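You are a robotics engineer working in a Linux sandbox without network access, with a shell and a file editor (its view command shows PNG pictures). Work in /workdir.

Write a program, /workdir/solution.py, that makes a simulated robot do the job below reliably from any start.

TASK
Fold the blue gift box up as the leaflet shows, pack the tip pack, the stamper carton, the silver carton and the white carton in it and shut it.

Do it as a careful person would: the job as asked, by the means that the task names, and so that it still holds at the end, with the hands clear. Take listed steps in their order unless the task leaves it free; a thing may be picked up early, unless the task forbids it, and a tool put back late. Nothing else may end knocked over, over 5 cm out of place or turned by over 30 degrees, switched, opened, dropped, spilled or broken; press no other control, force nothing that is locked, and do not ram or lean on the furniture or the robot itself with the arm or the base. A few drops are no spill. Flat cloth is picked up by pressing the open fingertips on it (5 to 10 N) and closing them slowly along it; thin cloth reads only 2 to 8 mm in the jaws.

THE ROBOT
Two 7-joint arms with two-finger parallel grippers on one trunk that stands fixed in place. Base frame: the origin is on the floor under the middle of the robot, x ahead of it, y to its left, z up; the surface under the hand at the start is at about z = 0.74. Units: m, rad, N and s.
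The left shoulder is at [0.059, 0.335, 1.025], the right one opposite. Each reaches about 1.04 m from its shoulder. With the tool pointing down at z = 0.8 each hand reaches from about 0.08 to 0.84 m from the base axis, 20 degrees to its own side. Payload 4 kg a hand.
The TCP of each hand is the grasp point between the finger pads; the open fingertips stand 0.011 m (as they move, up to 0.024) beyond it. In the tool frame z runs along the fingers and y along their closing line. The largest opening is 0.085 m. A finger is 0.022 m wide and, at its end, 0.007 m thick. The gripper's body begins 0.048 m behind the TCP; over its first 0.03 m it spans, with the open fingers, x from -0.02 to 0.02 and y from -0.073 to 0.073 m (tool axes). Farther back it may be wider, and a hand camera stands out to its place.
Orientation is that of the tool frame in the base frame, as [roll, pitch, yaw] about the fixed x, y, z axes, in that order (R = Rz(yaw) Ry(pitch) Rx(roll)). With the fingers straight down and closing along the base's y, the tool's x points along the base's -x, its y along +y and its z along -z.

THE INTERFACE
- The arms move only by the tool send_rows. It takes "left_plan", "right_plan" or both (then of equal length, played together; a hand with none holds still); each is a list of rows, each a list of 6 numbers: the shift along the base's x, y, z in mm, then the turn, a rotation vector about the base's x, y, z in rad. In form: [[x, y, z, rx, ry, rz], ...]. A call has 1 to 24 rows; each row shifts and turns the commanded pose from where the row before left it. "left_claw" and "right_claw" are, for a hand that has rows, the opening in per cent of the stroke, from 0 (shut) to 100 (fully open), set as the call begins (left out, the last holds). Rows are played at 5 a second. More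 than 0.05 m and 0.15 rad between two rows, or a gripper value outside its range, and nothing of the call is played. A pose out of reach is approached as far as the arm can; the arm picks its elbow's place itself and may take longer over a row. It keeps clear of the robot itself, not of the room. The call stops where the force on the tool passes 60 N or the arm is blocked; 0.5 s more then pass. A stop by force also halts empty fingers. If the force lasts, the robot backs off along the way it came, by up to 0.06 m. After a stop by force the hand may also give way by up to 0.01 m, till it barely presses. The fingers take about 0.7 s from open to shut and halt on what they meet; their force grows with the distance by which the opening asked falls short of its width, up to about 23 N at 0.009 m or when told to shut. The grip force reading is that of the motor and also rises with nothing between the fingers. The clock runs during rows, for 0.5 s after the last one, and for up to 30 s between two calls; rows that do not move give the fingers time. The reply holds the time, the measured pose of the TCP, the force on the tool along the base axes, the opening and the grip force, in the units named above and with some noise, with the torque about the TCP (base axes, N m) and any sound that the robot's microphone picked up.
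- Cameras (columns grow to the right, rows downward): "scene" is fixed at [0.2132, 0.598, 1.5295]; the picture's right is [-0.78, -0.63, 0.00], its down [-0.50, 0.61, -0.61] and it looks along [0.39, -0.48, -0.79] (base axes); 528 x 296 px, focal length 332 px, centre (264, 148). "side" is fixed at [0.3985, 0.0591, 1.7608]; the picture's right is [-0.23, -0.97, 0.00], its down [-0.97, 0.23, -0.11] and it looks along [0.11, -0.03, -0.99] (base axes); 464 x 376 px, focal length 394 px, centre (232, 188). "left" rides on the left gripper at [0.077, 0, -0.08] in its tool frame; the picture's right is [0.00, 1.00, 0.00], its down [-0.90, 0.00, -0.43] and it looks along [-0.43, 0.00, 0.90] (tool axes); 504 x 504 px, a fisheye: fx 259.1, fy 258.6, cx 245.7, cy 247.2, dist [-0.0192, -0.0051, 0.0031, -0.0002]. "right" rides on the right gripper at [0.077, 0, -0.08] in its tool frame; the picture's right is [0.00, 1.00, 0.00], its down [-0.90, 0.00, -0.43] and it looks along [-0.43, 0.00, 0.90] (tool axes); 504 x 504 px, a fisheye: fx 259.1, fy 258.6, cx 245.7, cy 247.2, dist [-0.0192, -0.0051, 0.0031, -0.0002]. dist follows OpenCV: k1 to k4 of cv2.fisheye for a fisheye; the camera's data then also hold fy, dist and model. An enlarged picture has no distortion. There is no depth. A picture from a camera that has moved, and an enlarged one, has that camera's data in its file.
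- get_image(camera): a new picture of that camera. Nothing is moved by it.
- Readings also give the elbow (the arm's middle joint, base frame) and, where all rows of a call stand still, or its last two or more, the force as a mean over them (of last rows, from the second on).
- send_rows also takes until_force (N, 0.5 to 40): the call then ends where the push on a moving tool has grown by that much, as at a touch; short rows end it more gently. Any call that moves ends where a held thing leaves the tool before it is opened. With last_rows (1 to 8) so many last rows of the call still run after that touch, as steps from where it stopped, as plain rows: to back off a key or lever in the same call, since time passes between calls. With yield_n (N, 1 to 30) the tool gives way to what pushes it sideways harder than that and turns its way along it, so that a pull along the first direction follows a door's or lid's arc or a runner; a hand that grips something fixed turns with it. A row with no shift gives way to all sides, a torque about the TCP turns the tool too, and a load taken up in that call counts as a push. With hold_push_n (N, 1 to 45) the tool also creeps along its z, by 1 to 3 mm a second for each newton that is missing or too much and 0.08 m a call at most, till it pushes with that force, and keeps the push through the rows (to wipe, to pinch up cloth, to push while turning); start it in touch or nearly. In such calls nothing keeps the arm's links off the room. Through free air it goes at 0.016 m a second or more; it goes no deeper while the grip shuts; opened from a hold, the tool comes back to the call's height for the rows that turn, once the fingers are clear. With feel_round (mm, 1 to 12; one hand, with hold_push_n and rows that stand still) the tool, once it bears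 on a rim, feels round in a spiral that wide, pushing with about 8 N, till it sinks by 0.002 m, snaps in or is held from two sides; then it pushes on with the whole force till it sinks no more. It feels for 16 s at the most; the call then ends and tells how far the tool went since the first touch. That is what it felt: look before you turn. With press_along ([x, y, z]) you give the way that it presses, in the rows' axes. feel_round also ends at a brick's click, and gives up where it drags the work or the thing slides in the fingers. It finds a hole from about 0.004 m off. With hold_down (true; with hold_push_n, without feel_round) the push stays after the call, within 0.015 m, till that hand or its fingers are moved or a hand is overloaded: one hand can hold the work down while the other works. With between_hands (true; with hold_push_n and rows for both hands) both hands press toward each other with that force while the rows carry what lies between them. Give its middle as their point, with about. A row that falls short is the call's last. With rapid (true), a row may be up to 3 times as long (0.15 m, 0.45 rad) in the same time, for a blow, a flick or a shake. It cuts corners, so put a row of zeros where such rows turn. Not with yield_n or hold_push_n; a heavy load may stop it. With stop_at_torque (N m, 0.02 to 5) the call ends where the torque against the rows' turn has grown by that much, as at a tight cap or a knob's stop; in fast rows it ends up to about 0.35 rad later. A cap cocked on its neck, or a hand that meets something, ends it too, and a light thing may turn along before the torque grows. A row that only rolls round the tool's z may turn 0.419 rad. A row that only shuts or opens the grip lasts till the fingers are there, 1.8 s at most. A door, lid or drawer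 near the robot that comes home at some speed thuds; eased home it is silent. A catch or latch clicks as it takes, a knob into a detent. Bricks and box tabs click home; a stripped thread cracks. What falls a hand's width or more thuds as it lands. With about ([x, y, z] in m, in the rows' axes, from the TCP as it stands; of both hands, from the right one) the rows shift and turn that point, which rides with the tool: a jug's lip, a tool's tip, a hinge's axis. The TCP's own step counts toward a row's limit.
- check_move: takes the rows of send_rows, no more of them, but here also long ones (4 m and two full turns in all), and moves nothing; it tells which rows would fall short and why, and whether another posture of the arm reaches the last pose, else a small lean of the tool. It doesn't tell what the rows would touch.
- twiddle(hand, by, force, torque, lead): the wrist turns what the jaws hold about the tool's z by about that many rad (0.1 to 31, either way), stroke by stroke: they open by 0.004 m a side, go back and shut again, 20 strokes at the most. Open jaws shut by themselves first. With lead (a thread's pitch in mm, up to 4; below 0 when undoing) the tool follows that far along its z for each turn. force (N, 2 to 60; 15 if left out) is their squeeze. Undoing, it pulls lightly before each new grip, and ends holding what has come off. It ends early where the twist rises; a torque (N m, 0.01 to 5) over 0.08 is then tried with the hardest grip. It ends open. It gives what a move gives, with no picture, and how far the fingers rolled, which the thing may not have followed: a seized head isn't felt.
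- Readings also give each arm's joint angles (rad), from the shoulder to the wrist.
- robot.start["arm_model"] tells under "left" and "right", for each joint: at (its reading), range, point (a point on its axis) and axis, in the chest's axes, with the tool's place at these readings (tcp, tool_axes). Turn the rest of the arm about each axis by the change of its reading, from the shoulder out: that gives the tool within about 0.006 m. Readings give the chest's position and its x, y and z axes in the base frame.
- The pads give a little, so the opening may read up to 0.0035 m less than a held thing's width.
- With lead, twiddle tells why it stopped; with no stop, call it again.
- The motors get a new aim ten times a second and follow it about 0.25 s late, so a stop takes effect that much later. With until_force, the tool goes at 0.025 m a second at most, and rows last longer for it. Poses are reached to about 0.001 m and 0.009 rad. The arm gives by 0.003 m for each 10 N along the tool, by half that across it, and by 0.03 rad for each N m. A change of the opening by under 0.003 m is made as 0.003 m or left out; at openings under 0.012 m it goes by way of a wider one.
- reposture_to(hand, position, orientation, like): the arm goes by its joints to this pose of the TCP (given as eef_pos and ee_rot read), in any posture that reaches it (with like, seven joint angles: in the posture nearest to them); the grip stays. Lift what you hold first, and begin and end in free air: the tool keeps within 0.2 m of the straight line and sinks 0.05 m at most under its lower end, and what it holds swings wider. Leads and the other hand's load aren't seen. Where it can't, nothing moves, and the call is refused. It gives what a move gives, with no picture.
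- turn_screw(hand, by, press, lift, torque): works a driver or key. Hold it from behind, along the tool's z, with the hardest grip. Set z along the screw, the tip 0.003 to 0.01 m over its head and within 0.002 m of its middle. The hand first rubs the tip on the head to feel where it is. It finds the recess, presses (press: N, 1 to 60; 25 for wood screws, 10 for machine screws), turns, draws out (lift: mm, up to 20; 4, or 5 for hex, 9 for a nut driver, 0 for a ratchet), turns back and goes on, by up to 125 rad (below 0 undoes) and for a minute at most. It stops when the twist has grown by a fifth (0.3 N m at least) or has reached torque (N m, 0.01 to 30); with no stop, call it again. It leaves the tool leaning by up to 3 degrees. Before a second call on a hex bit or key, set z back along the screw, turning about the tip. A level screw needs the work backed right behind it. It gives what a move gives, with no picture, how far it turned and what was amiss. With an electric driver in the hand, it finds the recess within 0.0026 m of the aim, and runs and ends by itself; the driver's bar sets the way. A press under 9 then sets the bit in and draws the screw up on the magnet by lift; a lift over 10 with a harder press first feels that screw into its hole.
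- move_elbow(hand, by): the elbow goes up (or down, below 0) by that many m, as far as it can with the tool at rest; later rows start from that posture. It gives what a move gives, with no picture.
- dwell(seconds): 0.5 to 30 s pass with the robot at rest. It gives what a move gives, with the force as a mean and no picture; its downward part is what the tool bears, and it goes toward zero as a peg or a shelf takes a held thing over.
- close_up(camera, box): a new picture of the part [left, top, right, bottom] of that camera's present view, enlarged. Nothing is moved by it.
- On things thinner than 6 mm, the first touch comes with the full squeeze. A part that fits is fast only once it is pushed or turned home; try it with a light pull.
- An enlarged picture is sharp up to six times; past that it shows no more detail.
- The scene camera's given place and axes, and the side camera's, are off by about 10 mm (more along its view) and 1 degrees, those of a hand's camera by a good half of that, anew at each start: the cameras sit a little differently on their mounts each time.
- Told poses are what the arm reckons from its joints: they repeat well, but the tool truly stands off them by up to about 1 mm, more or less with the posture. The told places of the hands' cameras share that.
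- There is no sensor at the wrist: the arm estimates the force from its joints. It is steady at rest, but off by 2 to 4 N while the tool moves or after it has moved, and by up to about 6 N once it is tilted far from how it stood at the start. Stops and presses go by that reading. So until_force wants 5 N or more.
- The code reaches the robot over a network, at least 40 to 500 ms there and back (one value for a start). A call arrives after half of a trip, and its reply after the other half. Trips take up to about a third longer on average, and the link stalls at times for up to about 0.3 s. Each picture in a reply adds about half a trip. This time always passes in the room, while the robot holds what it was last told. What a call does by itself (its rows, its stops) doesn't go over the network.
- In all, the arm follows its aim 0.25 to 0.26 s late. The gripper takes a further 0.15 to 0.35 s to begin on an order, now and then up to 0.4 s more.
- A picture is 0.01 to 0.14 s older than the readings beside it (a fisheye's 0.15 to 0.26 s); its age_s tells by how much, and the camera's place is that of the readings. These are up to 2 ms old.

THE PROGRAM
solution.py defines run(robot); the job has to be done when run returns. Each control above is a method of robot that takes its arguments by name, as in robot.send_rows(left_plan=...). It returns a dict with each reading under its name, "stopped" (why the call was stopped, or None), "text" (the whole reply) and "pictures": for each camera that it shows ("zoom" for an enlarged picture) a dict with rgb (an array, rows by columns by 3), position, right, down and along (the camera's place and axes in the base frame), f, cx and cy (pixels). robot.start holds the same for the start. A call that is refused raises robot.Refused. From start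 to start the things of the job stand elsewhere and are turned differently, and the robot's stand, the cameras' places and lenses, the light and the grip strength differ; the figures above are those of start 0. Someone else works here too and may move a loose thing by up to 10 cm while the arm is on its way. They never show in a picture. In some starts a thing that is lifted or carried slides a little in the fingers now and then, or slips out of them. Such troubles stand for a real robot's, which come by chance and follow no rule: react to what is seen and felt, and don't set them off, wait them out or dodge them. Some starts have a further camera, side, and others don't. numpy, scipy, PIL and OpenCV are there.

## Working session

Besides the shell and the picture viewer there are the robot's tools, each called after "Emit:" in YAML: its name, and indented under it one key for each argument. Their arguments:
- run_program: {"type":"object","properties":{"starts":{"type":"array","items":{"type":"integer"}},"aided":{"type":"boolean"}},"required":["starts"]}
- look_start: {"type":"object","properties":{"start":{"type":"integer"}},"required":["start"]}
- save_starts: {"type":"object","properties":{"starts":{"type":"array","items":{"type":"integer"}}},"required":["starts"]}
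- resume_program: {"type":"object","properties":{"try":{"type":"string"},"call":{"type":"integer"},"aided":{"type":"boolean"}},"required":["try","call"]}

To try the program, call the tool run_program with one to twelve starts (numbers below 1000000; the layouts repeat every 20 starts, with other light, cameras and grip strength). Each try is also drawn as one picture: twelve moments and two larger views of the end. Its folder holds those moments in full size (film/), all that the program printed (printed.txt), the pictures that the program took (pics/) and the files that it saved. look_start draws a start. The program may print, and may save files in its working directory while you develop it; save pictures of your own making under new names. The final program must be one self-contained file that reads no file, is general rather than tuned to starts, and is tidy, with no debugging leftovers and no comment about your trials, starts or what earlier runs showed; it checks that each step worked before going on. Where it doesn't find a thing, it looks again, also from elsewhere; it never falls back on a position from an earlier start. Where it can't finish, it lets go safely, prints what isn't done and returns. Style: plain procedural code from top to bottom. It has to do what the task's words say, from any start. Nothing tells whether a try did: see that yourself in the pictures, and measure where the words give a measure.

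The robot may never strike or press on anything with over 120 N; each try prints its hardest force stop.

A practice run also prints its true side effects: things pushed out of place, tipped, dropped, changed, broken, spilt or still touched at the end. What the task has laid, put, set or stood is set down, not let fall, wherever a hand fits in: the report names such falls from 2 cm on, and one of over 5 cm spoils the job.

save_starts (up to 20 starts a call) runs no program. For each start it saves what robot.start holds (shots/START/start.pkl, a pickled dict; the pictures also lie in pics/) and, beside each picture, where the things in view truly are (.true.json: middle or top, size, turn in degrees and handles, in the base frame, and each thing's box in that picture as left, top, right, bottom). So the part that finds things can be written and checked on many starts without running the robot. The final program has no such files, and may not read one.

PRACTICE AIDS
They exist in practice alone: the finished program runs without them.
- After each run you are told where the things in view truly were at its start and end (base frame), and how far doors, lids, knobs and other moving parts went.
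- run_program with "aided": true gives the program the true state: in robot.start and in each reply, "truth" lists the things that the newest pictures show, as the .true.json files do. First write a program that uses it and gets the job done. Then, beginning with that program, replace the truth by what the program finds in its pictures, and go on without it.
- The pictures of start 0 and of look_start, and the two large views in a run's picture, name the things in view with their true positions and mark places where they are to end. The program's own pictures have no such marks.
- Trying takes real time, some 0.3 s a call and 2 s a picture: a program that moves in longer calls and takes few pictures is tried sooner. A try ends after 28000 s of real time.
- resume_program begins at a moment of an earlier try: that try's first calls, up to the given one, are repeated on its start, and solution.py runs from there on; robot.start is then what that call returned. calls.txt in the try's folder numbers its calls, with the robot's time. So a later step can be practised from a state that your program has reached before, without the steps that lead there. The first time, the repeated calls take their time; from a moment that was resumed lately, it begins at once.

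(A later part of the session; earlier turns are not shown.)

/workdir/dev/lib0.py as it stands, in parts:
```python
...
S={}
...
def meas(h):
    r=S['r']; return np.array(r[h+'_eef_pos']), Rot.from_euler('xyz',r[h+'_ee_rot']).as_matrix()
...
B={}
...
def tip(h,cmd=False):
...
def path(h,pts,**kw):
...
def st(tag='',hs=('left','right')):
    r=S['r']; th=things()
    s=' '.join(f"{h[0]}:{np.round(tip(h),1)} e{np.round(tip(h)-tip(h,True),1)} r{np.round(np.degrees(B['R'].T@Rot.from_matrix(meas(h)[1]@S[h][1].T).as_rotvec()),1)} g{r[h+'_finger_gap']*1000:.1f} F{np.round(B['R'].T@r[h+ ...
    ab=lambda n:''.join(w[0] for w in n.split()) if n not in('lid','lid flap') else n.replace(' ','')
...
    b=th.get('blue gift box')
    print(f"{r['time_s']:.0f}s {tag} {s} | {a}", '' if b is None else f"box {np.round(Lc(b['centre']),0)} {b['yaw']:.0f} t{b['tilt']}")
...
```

```bash
cd /workdir; python3 - <<'E'
s=open('/workdir/dev/e2.py').read()
i=s.index("    b=60\n")
s=s[:i]+'''    out=lambda:(path('right',[[100,v,37],[135,v,20]]),st('   rest',[]))
    path('right',[[135,v,20]]); st('rest',[])
    def to(a):
        path('right',[[135,v,12],[120,v,14],[112,v,25]]); arc(55,a); st(f'at{a}',['right'])
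    for a,t in ((90,0),(90,0),(110,0),(130,0),(130,0),(130,5),(130,15),(130,30),(140,0),(140,10)):
        to(a)
        if t: S['r']=robot.dwell(seconds=t); st(f'held {t}',['right'])
        arc(a,75); out()
    S['r']=robot.dwell(seconds=20); st('20s later',[])
'''
open('/workdir/dev/e2.py','w').write(s)
s=open('/workdir/dev/lib0.py').read()
s=s.replace("""e{np.round(tip(h)-tip(h,True),1)} r{np.round(np.degrees(B['R'].T@Rot.from_matrix(meas(h)[1]@S[h][1].T).as_rotvec()),1)} g{r[h+'_finger_gap']*1000:.1f} F""","""e{np.round(tip(h)-tip(h,True),1)} F""")
open('/workdir/dev/lib0.py','w').write(s)
E
cat dev/lib0.py dev/e2.py > solution.py
```

```text
(no output)
```

Emit:
run_program:
  starts: [3]
  aided: true

```text
start 3: the program ran to its end; ended at 175 s after 60 calls; force stops 0; side effects: gift box is still touched; picture: runs/014_start3/film.png
truly, at the start (base frame, m): blue gift box middle [0.437, 0.119, 0.741], turned -67.0 degrees; tip pack middle [0.661, -0.232, 0.756], turned 62.0 degrees; blue gift box inside top [0.439, 0.12, 0.743], turned -67.0 degrees; stamper carton middle [0.595, -0.202, 0.76], turned 65.0 degrees; silver carton middle [0.533, -0.173, 0.759], turned 63.0 degrees; white carton middle [0.475, -0.146, 0.759], turned 64.0 degrees; blue gift box back wall middle [0.521, 0.154, 0.741], turned to -0.0 degrees (shut 90.0, open 0.0); blue gift box left back ear middle [0.48, 0.251, 0.741], turned to 0.0 degrees (shut 90.0, open 0.0); blue gift box left lid wing middle [0.566, 0.275, 0.741], turned to 0.0 degrees (shut 90.0, open 0.0); blue gift box lid middle [0.6, 0.186, 0.741], turned to -0.0 degrees (shut 90.0, open 0.0); cream parts board middle [0.566, -0.188, 0.744], turned 65.0 degrees; blue gift box left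 side middle [0.397, 0.217, 0.741], turned to -0.0 degrees (shut 90.0, open 0.0); blue gift box right back ear middle [0.561, 0.056, 0.741], turned to 0.0 degrees (shut 90.0, open 0.0); blue gift box right lid wing middle [0.639, 0.1, 0.741], turned to 0.0 degrees (shut 90.0, open 0.0); blue gift box lid flap middle [0.675, 0.217, 0.741], turned to -0.0 degrees (shut 90.0, open 0.0); blue gift box right side middle [0.478, 0.021, 0.741], turned to -0.0 degrees (shut 90.0, open 0.0)
truly, at the end (base frame, m): blue gift box middle [0.439, 0.119, 0.741], turned -68.0 degrees; tip pack middle [0.661, -0.232, 0.756], turned 62.0 degrees; blue gift box inside top [0.441, 0.119, 0.743], turned -68.0 degrees; stamper carton middle [0.595, -0.202, 0.76], turned 65.0 degrees; silver carton middle [0.533, -0.173, 0.759], turned 63.0 degrees; white carton middle [0.475, -0.146, 0.759], turned 64.0 degrees; blue gift box right side middle [0.472, 0.04, 0.765], turned to 81.3 degrees (shut 90.0, open 0.0); blue gift box back wall middle [0.523, 0.153, 0.741], turned to 0.2 degrees (shut 90.0, open 0.0); blue gift box right back ear middle [0.555, 0.074, 0.765], turned to -1.0 degrees (shut 90.0, open 0.0); blue gift box right front ear middle [0.386, 0.004, 0.765], turned to -1.0 degrees (shut 90.0, open 0.0); blue gift box left back ear middle [0.483, 0.25, 0.742], turned to 0.3 degrees (shut 90.0, open 0.0); blue gift box left side middle [0.399, 0.216, 0.742], turned to 0.3 degrees (shut 90.0, open 0.0); blue gift box lid middle [0.602, 0.185, 0.742], turned to -0.2 degrees (shut 90.0, open 0.0); blue gift box front wall middle [0.355, 0.084, 0.742], turned to -0.0 degrees (shut 90.0, open 0.0); blue gift box left lid wing middle [0.569, 0.274, 0.742], turned to -0.0 degrees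 (shut 90.0, open 0.0); blue gift box wall top middle [0.33, 0.074, 0.742], turned to -0.0 degrees (shut 90.0, open 0.0)
truly, parts that move: blue gift box back wall turns from 90 (shut) to 0 (open) degrees: -0 at the start, -0 to 0.2 on the way, 0.2 at the end; blue gift box left back ear turns from 90 (shut) to 0 (open) degrees: 0 at the start, 0 to 0.3 on the way, 0.3 at the end; blue gift box left lid wing turns from 90 (shut) to 0 (open) degrees: 0 at the start, 0 to 0 on the way, -0 at the end; blue gift box lid turns from 90 (shut) to 0 (open) degrees: -0 at the start, -0.2 to -0 on the way, -0.2 at the end; blue gift box left side turns from 90 (shut) to 0 (open) degrees: -0 at the start, -0 to 0.3 on the way, 0.3 at the end; blue gift box right back ear turns from 90 (shut) to 0 (open) degrees: 0 at the start, -4.6 to 0.2 on the way, -1 at the end; blue gift box right lid wing turns from 90 (shut) to 0 (open) degrees: 0 at the start, 0 to 0 on the way, -0 at the end; blue gift box lid flap turns from 90 (shut) to 0 (open) degrees: -0 at the start, -0 to -0 on the way, -0 at the end
11s hold l:[-14.5  45.1   7.3] e[ 0.5  0.1 -1.5] F[-3.5 -4.5 34.1] |  box [0. 0. 1.] -67 t0
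19s edge r:[128.9   0.1   0.2] e[9.9 0.1 0.9] F[12.8 -0.6  5.7] |  box [0. 0. 1.] -68 t0
20s up r:[127.2   0.2  11.3] e[10.4  0.2 -2.5] F[12.3 -0.4  0.3] | rs=13.6 box [0. 0. 1.] -68 t0
22s up r:[120.7   0.1  25.8] e[10.3  0.1 -0.8] F[13.6 -1.3  4.4] | rs=32.8 box [0. 0. 1.] -68 t0
23s up r:[108.    0.2  39.6] e[7.5 0.2 3.5] F[11.6 -2.   9.1] | rs=55.0 box [0. 0. 1.] -68 t0
25s rest  | rs=23.8 box [0. 0. 1.] -68 t0
28s at90 r:[84.3  0.7 38. ] e[1.3 0.7 0.5] F[5.5 0.6 1.9] | rs=87.3 box [0. 0. 1.] -68 t0
31s    rest  | rs=43.9 box [0. 0. 1.] -68 t0
35s at90 r:[83.   0.5 37.6] e[0.  0.5 0.1] F[ 4.   0.7 -0.1] | rs=89.2 box [0. 1. 1.] -68 t0
38s    rest  | rs=46.9 box [0. 1. 1.] -68 t0
42s at110 r:[70.2  0.3 35.7] e[-0.4  0.3  0.4] F[ 3.3 -2.2  3. ] | rs=108.8 box [0. 1. 1.] -68 t0
45s    rest  | rs=54.5 box [0. 1. 1.] -68 t0
48s at130 r:[59.   0.4 30. ] e[-0.5  0.4  1. ] F[2.9 0.3 2.4] | rs=128.8 box [0. 1. 1.] -68 t0
52s    rest  | rs=65.2 box [0. 1. 1.] -68 t0
55s at130 r:[58.8  0.3 30. ] e[-0.7  0.3  0.9] F[2.9 0.4 3. ] | rs=129.6 box [0. 1. 1.] -68 t0
58s    rest  | rs=68.7 box [0. 1. 1.] -68 t0
62s at130 r:[59.4  0.3 29.8] e[-0.1  0.3  0.8] F[ 2.1 -0.1  2.8] | rs=128.9 box [0. 1. 1.] -68 t0
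68s held 5 r:[59.6  0.  29.6] e[0.1 0.  0.6] F[ 2.  -0.4  2.4] | rs=128.9 box [0. 1. 1.] -68 t0
71s    rest  | rs=75.3 box [0. 1. 1.] -68 t0
75s at130 r:[58.8 -0.1 29.2] e[-0.7 -0.1  0.2] F[ 2.5 -0.7  2.4] | rs=130.1 box [0. 1. 1.] -68 t0
90s held 15 r:[59.2  0.1 29.5] e[-0.3  0.1  0.4] F[ 2.5 -0.5  2.8] | rs=129.4 box [0. 1. 1.] -68 t0
94s    rest  | rs=76.4 box [0. 1. 1.] -68 t0
97s at130 r:[59.2  0.6 29.5] e[-0.3  0.6  0.5] F[ 2.8 -0.8  3.3] | rs=129.6 box [1. 2. 1.] -68 t0
128s held 30 r:[59.4  0.6 29.6] e[-0.1  0.6  0.5] F[ 3.3 -0.7  3.4] | rs=129.4 box [1. 2. 1.] -68 t0
131s    rest  | rs=76.5 box [1. 2. 1.] -68 t0
134s at140 r:[56.3  0.5 27. ] e[1.4 0.5 2.4] F[ 6.1 -3.   5.9] | rs=135.6 rbe=-1.9 rfe=-1.8 box [1. 2. 1.] -68 t0
138s    rest  | rs=78.0 rbe=-1.1 rfe=-1.1 box [1. 2. 1.] -68 t0
141s at140 r:[56.4  0.3 26.9] e[1.5 0.3 2.2] F[ 7.6 -2.6  5.2] | rs=135.8 rbe=-2.3 rfe=-2.3 box [1. 2. 1.] -68 t0
152s held 10 r:[56.   0.4 26.6] e[1.1 0.4 1.9] F[ 7.1 -1.8  4.8] | rs=136.7 rbe=-4.6 rfe=-4.6 box [1. 2. 1.] -68 t0
155s    rest  | rs=81.3 rbe=-1.0 rfe=-1.1 box [1. 2. 1.] -68 t0
175s 20s later  | rs=81.3 rbe=-1.0 rfe=-1.0 box [1. 2. 1.] -68 t0
```

```bash
cd /workdir; cat runs/014*/printed.txt | head -12 | tail -8
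```

```text
23s up r:[108.    0.2  39.6] e[7.5 0.2 3.5] F[11.6 -2.   9.1] | rs=55.0 box [0. 0. 1.] -68 t0
25s rest  | rs=23.8 box [0. 0. 1.] -68 t0
28s at90 r:[84.3  0.7 38. ] e[1.3 0.7 0.5] F[5.5 0.6 1.9] | rs=87.3 box [0. 0. 1.] -68 t0
31s    rest  | rs=43.9 box [0. 0. 1.] -68 t0
35s at90 r:[83.   0.5 37.6] e[0.  0.5 0.1] F[ 4.   0.7 -0.1] | rs=89.2 box [0. 1. 1.] -68 t0
38s    rest  | rs=46.9 box [0. 1. 1.] -68 t0
42s at110 r:[70.2  0.3 35.7] e[-0.4  0.3  0.4] F[ 3.3 -2.2  3. ] | rs=108.8 box [0. 1. 1.] -68 t0
45s    rest  | rs=54.5 box [0. 1. 1.] -68 t0
```

```bash
cd /workdir && ls && cat dev/lib0.py && cat dev/e2.py && ls dev tools runs
```

```text
dev
pics
runs
shots
solution.py
start0
tools
view
import numpy as np, cv2, pickle
from scipy.spatial.transform import Rotation as Rot
np.set_printoptions(precision=4,suppress=True,linewidth=200)
S={}
def init(robot):
    S['robot']=robot; S['r']=robot.start
    for h in ('left','right'): S[h]=meas(h)
def meas(h):
    r=S['r']; return np.array(r[h+'_eef_pos']), Rot.from_euler('xyz',r[h+'_ee_rot']).as_matrix()
def Rz(a): return Rot.from_rotvec([0,0,a]).as_matrix()
def Rv(v): return Rot.from_rotvec(v).as_matrix()
DOWN=np.diag([-1.,1,-1])
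def rows_to(p0,R0,p1,R1,step=0.045,astep=0.14,n=None):
    d=np.array(p1)-p0; w=Rot.from_matrix(R1@R0.T).as_rotvec()
    if n is None: n=max(1,int(np.ceil(np.linalg.norm(d)/step)),int(np.ceil(np.linalg.norm(w)/astep)))
    return [list(d/n*1000)+list(w/n)]*n
def move(h,p,R=None,claw=None,step=0.045,astep=0.14,**kw):
    p0,R0=S[h]
    if R is None: R=R0
    rows=rows_to(p0,R0,p,R,step,astep)
    while rows:
        a={h+'_plan':[[float(x) for x in r] for r in rows[:24]]}
        if claw is not None: a[h+'_claw']=claw
        S['r']=S['robot'].send_rows(**a,**kw); rows=rows[24:]
        if S['r']['stopped']:
            d=np.array(p)-p0; m=meas(h)[0]
            if 'as much as was asked' in S['r']['stopped']: S[h]=(p0+d*((m-p0)@d)/(d@d),R)
            else: print('stopped',S['r']['stopped']); S[h]=meas(h)
            return S['r']
    S[h]=(np.array(p,float),R)
    return S['r']
B={}
def things():
    return {t['name'].replace('blue gift box ',''):t for t in S['r'].get('truth',[])}
def box_from_truth():
    th=things(); b=th['blue gift box']
    B['c']=np.array(b['centre'][:2]+[0.74]); B['R']=Rz(np.radians(b['yaw']))
def W(p): return B['c']+B['R']@(np.array(p,float)/1000)
def Lc(p): return B['R'].T@(np.array(p)-B['c'])*1000
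OFF={'left':np.array([0,0,0.024]),'right':np.array([0,0,0.024])}
def tiplen(g): return 24-(56.5-np.sqrt(56.8**2-(g/2-5.44)**2))
def point(h,gap,side=0): OFF[h]=np.array([0,side*gap/2,tiplen(gap)])/1000
def tip(h,cmd=False):
    p,R=S[h] if cmd else meas(h); return Lc(p+R@OFF[h])
def ori(yaw,lean=(0,0,0)):
    """tool down, tool x along box angle yaw (deg); then leaned by rotvec (deg, box axes)"""
    return B['R']@Rv(np.radians(lean))@Rz(np.radians(yaw-180))@DOWN
def mt(h,p,R=None,**kw):
    if R is None: R=S[h][1]
    return move(h,W(p)-R@OFF[h],R,**kw)
def path(h,pts,**kw):
    p0,R0=S[h]; rows=[]
    for q in pts:
        q,R=q if isinstance(q,tuple) else (q,R0)
        p=W(q)-R@OFF[h]
        rows+=rows_to(p0,R0,p,R); p0,R0=p,R
    while rows:
        S['r']=S['robot'].send_rows(**{h+'_plan':[[float(x) for x in r] for r in rows[:24]]},**kw); rows=rows[24:]
        if S['r']['stopped']:
            print('stopped',S['r']['stopped'][:70]); S[h]=meas(h); return
    S[h]=(p0,R0)
def st(tag='',hs=('left','right')):
    r=S['r']; th=things()
    s=' '.join(f"{h[0]}:{np.round(tip(h),1)} e{np.round(tip(h)-tip(h,True),1)} F{np.round(B['R'].T@r[h+'_wrist_force'],1)}" for h in hs)
    ab=lambda n:''.join(w[0] for w in n.split()) if n not in('lid','lid flap') else n.replace(' ','')
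    a=' '.join(f"{ab(n)}={t['now']:.1f}" for n,t in th.items() if 'now' in t and abs(t['now'])>=0.6)
    b=th.get('blue gift box')
    print(f"{r['time_s']:.0f}s {tag} {s} | {a}", '' if b is None else f"box {np.round(Lc(b['centre']),0)} {b['yaw']:.0f} t{b['tilt']}")
def look(cam='scene'):
    S['r']={**S['r'],**S['robot'].get_image(camera=cam)}
def zoom(cam,p,half):
    pic=S['robot'].start['pictures'][cam] if cam in S['robot'].start.get('pictures',{}) else CAMS[cam]
    d=W(p)-pic['position']; z=d@pic['along']
    x=pic['cx']+pic['f']*(d@pic['right'])/z; y=pic['cy']+pic['f']*(d@pic['down'])/z; k=pic['f']*half/1000/z
    h,w=pic['rgb'].shape[:2]
    S['r']={**S['r'],**S['robot'].close_up(camera=cam,box=[int(max(0,x-k*w/h)),int(max(0,y-k)),int(min(w,x+k*w/h)),int(min(h,y+k))])}
def hold(h,p,R,gap,n=35):
    point(h,gap,0)
    mt(h,[p[0],p[1],60],R,claw=gap/0.85); mt(h,[p[0],p[1],14]); mt(h,[p[0],p[1],-5],until_force=6)
    S['r']=S['robot'].send_rows(**{h+'_plan':[[0]*6]*8},hold_push_n=n,hold_down=True,press_along=[0,0,-1]); st('hold',[h])
def run(robot):
    init(robot); box_from_truth()
    mt('left',[-20,45,200],ori(0))
    hold('left',[-15,45],ori(90,(-30,0,0)),60)
    pre=11; v=0
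    RR=ori(-90,(0,3,0))
    side=np.sign((B['R'].T@RR)[0,1]); point('right',85,side)
    mt('right',[135,v,60],RR,claw=100); mt('right',[135,v,6])
    mt('right',[135,v,-5],until_force=6)
    z=tip('right')[2]
    mt('right',[135,v,z-1])
    mt('right',[130-pre,v,z-1],step=0.003); zoom('scene',[60,0,20],110);st('edge',['right'])
    r=48-pre
    for a0 in (0,20,40):
        path('right',[[82+r*np.cos(a),v,z-1+(48-pre/2)*np.sin(a)] for a in np.radians(np.linspace(a0,a0+20,5)[1:])]); st('up',['right'])
    if things()['right side']['now']<30: return
    arc=lambda a,b,r=36:path('right',[[81.5+r*np.cos(b)+1.5*np.sin(b),v,1.5+r*np.sin(b)] for b in np.radians(np.linspace(a,b,8))])
    out=lambda:(path('right',[[100,v,37],[135,v,20]]),st('   rest',[]))
    path('right',[[135,v,20]]); st('rest',[])
    def to(a):
        path('right',[[135,v,12],[120,v,14],[112,v,25]]); arc(55,a); st(f'at{a}',['right'])
    for a,t in ((90,0),(90,0),(110,0),(130,0),(130,0),(130,5),(130,15),(130,30),(140,0),(140,10)):
        to(a)
        if t: S['r']=robot.dwell(seconds=t); st(f'held {t}',['right'])
        arc(a,75); out()
    S['r']=robot.dwell(seconds=20); st('20s later',[])
dev:
e1.py
e2.py
e3.py
lib0.py

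runs:
002_start6
003_start6
004_start3
005_start3
006_start3
007_start3
008_start3
009_start3
010_start3
011_start3
012_start3
013_start3
014_start3

tools:
cam.py
montage.py
```

View /workdir/view/leaf.png

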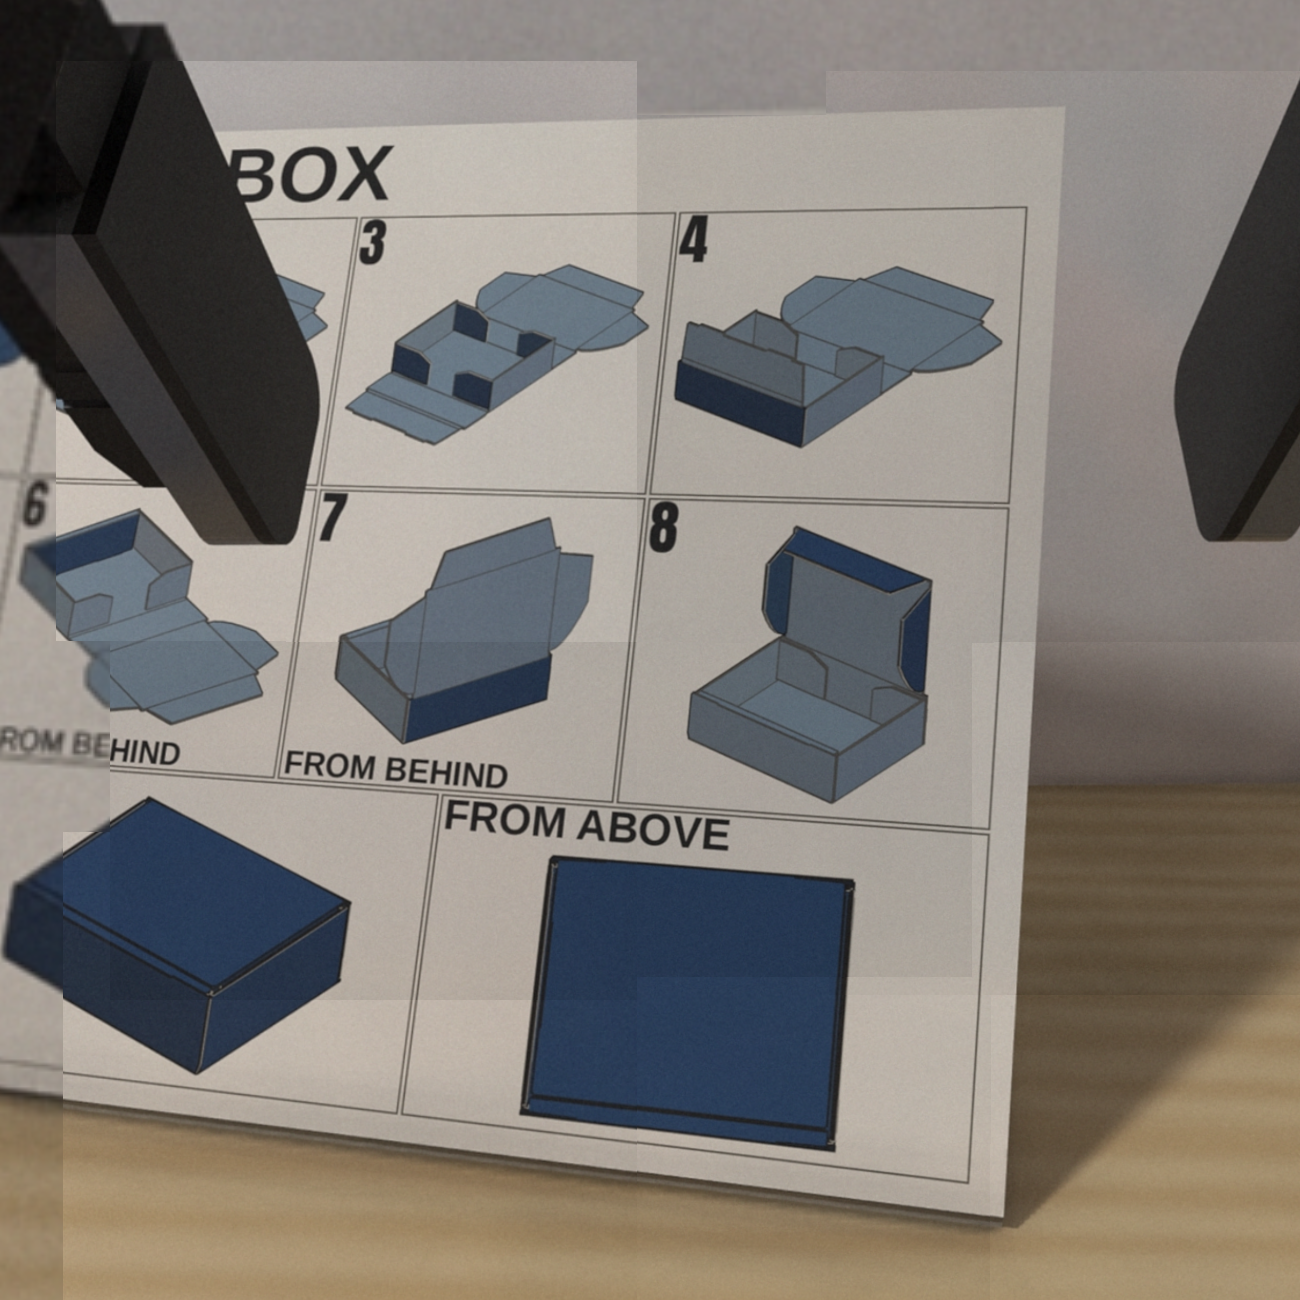

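View /workdir/view/blank.png

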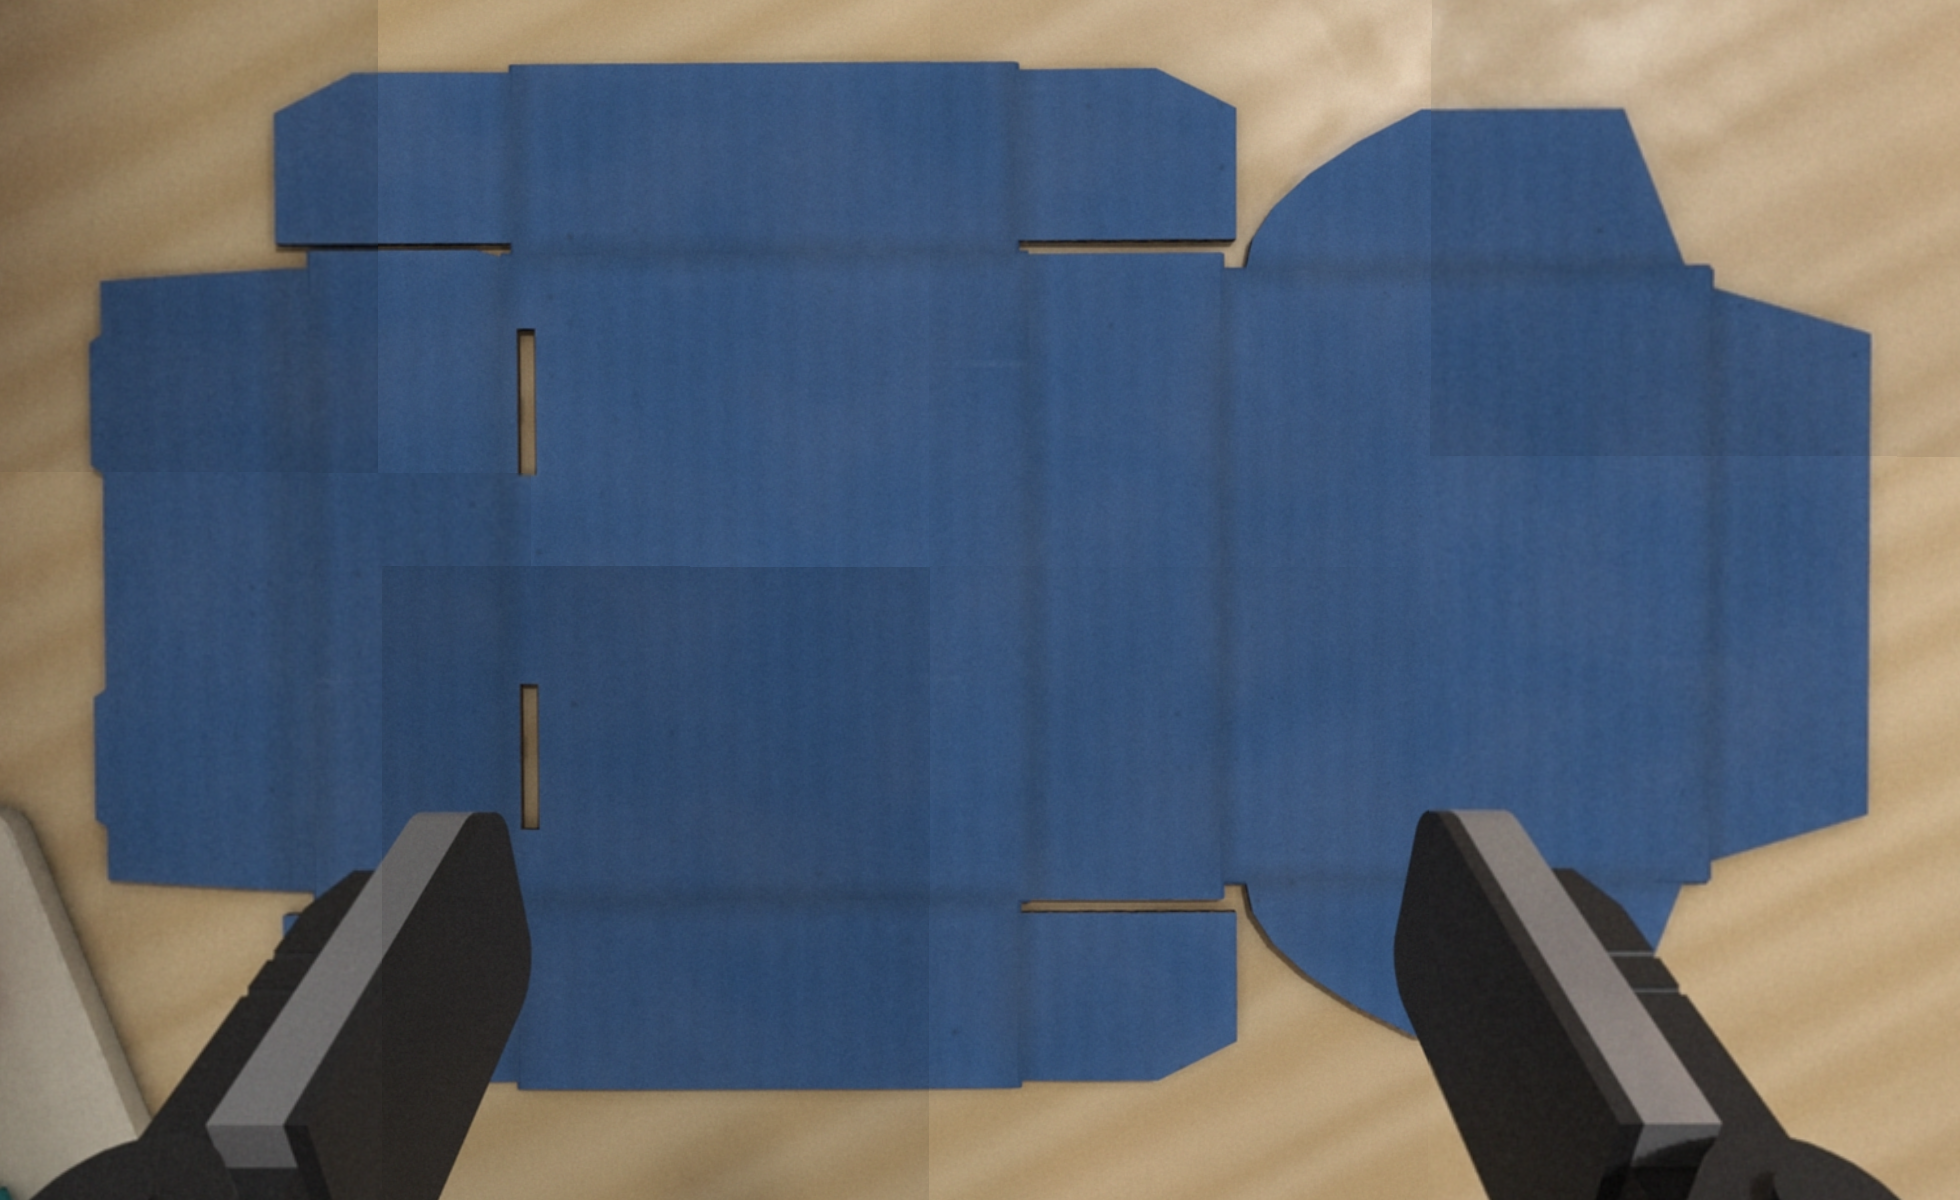

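```bash
cd /workdir && ls runs/014_start3 runs/014_start3/* | head -50; cat shots/3/pics/*scene.true.json | head -120; cat tools/cam.py tools/montage.py; ls view
```

```text
runs/014_start3/calls.txt
runs/014_start3/film.png
runs/014_start3/printed.txt
runs/014_start3/solution.py

runs/014_start3:
calls.txt
film
film.png
pics
printed.txt
solution.py

runs/014_start3/film:
00_0s.png
01_13s.png
02_19s.png
03_30s.png
04_44s.png
05_57s.png
06_62s.png
07_75s.png
08_97s.png
09_135s.png
10_152s.png
11_175s.png

runs/014_start3/pics:
000_left.json
000_left.png
000_right.json
000_right.png
000_scene.json
000_scene.png
000_side.json
000_side.png
014_zoom.json
014_zoom.png
{"time_s": 0.0, "things": [{"name": "blue gift box", "centre": [0.437, 0.119, 0.741], "size": [0.163, 0.133, 0.003], "yaw": -67.0, "tilt": 0, "foot_top_z": [0.74, 0.743], "box": [193, 157, 278, 222]}, {"name": "tip pack", "centre": [0.661, -0.232, 0.756], "size": [0.07, 0.04, 0.017], "yaw": 62.0, "tilt": 0, "foot_top_z": [0.748, 0.765], "box": [397, 216, 426, 249]}, {"name": "blue gift box inside", "top": [0.439, 0.12, 0.743], "size": [0.136, 0.096], "yaw": -67.0}, {"name": "stamper carton", "centre": [0.595, -0.202, 0.76], "size": [0.052, 0.034, 0.024], "yaw": 65.0, "tilt": 0, "foot_top_z": [0.748, 0.772], "box": [367, 224, 393, 253]}, {"name": "silver carton", "centre": [0.533, -0.173, 0.759], "size": [0.062, 0.023, 0.022], "yaw": 63.0, "tilt": 0, "foot_top_z": [0.748, 0.77], "box": [341, 229, 362, 261]}, {"name": "white carton", "centre": [0.475, -0.146, 0.759], "size": [0.062, 0.023, 0.022], "yaw": 64.0, "tilt": 0, "foot_top_z": [0.748, 0.77], "box": [313, 236, 333, 268]}, {"name": "blue gift box back wall", "centre": [0.521, 0.154, 0.741], "moves": "turns", "axis": [0.38, -0.92, 0.0], "pivot": [0.499, 0.144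, 0.741], "now": -0.0, "shut_open": [90.0, 0.0], "box": [222, 144, 286, 180]}, {"name": "blue gift box left back ear", "centre": [0.48, 0.251, 0.741], "handles": [[0.503, 0.25, 0.741]], "moves": "turns", "axis": [0.38, -0.92, 0.0], "pivot": [0.455, 0.241, 0.741], "now": 0.0, "shut_open": [90.0, 0.0], "box": [207, 139, 231, 157]}, {"name": "blue gift box left lid wing", "centre": [0.566, 0.275, 0.741], "handles": [[0.571, 0.293, 0.741]], "moves": "turns", "axis": [0.92, 0.38, 0.0], "pivot": [0.57, 0.258, 0.741], "now": 0.0, "shut_open": [90.0, 0.0], "box": [230, 117, 254, 143]}, {"name": "blue gift box lid", "centre": [0.6, 0.186, 0.741], "moves": "turns", "axis": [0.38, -0.92, 0.0], "pivot": [0.543, 0.163, 0.741], "now": -0.0, "shut_open": [90.0, 0.0], "box": [233, 116, 305, 166]}, {"name": "cream parts board", "centre": [0.566, -0.188, 0.744], "size": [0.12, 0.28, 0.008], "yaw": 65.0, "tilt": 0, "foot_top_z": [0.74, 0.748], "box": [298, 211, 435, 285]}, {"name": "blue gift box left side", "centre": [0.397, 0.217, 0.741], "moves": "turns", "axis": [0.92, 0.38, 0.0], "pivot": [0.406, 0.194, 0.741], "now": -0.0, "shut_open": [90.0, 0.0], "box": [178, 151, 221, 193]}, {"name": "blue gift box right back ear", "centre": [0.561, 0.056, 0.741], "handles": [[0.578, 0.068, 0.741]], "moves": "turns", "axis": [0.38, -0.92, 0.0], "pivot": [0.536, 0.045, 0.741], "now": 0.0, "shut_open": [90.0, 0.0], "box": [278, 167, 300, 188]}, {"name": "blue gift box right lid wing", "centre": [0.639, 0.1, 0.741], "handles": [[0.655, 0.091, 0.741]], "moves": "turns", "axis": [-0.92, -0.38, 0.0], "pivot": [0.629, 0.115, 0.741], "now": 0.0, "shut_open": [90.0, 0.0], "box": [286, 137, 314, 166]}, {"name": "blue gift box lid flap", "centre": [0.675, 0.217, 0.741], "handles": [[0.686, 0.222, 0.741]], "moves":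 "turns", "axis": [0.38, -0.92, 0.0], "pivot": [0.656, 0.21, 0.741], "now": -0.0, "shut_open": [90.0, 0.0], "box": [258, 110, 305, 135]}, {"name": "blue gift box right side", "centre": [0.478, 0.021, 0.741], "moves": "turns", "axis": [-0.92, -0.38, 0.0], "pivot": [0.468, 0.044, 0.741], "now": -0.0, "shut_open": [90.0, 0.0], "box": [252, 181, 294, 230]}]}import numpy as np, cv2, json
def load(f):
    d=json.load(open(f.replace('.png','.json')))
    d={k:(np.array(v) if isinstance(v,list) else v) for k,v in d.items()}
    d['rgb']=cv2.imread(f)[:,:,::-1].copy()
    return d
def project(pic,P):
    d=np.asarray(P,float)-pic['position']
    x,y,z=d@pic['right'],d@pic['down'],d@pic['along']
    if pic.get('model')=='fisheye':
        r=np.hypot(x,y)+1e-12; t=np.arctan2(r,z); k=pic['dist']
        s=t*(1+k[0]*t**2+k[1]*t**4+k[2]*t**6+k[3]*t**8)/r
        return np.stack([pic['cx']+pic['f']*x*s,pic['cy']+pic['fy']*y*s],-1)
    return np.stack([pic['cx']+pic['f']*x/z,pic['cy']+pic['f']*y/z],-1)
def warp(pic,o,ex,ey,us,vs):
    U,V=np.meshgrid(us,vs)
    P=np.array(o)+U[...,None]*np.array(ex)+V[...,None]*np.array(ey)
    q=project(pic,P).astype(np.float32)
    im=cv2.remap(pic['rgb'],q[...,0]-0.5,q[...,1]-0.5,cv2.INTER_LINEAR)
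    h,w=pic['rgb'].shape[:2]
    ok=(q[...,0]>2)&(q[...,0]<w-2)&(q[...,1]>2)&(q[...,1]<h-2)
    return im,ok
import sys
from PIL import Image, ImageDraw
def montage(files, out, cols, scale=1.0, labels=True):
    ims=[Image.open(f).convert('RGB') for f in files]
    w=int(max(i.width for i in ims)*scale); h=int(max(i.height for i in ims)*scale)
    rows=(len(ims)+cols-1)//cols
    M=Image.new('RGB',(w*cols,h*rows))
    for k,im in enumerate(ims):
        im=im.resize((int(im.width*scale),int(im.height*scale)),Image.LANCZOS)
        if labels: ImageDraw.Draw(im).text((3,3),'/'.join(files[k].split('/')[-3:]),fill=(255,255,0))
        M.paste(im,((k%cols)*w,(k//cols)*h))
    M.save(out)
if __name__=='__main__':
    montage(sys.argv[4:],sys.argv[1],int(sys.argv[2]),float(sys.argv[3]))
a.png
blank.png
leaf.png
scenes.png
```

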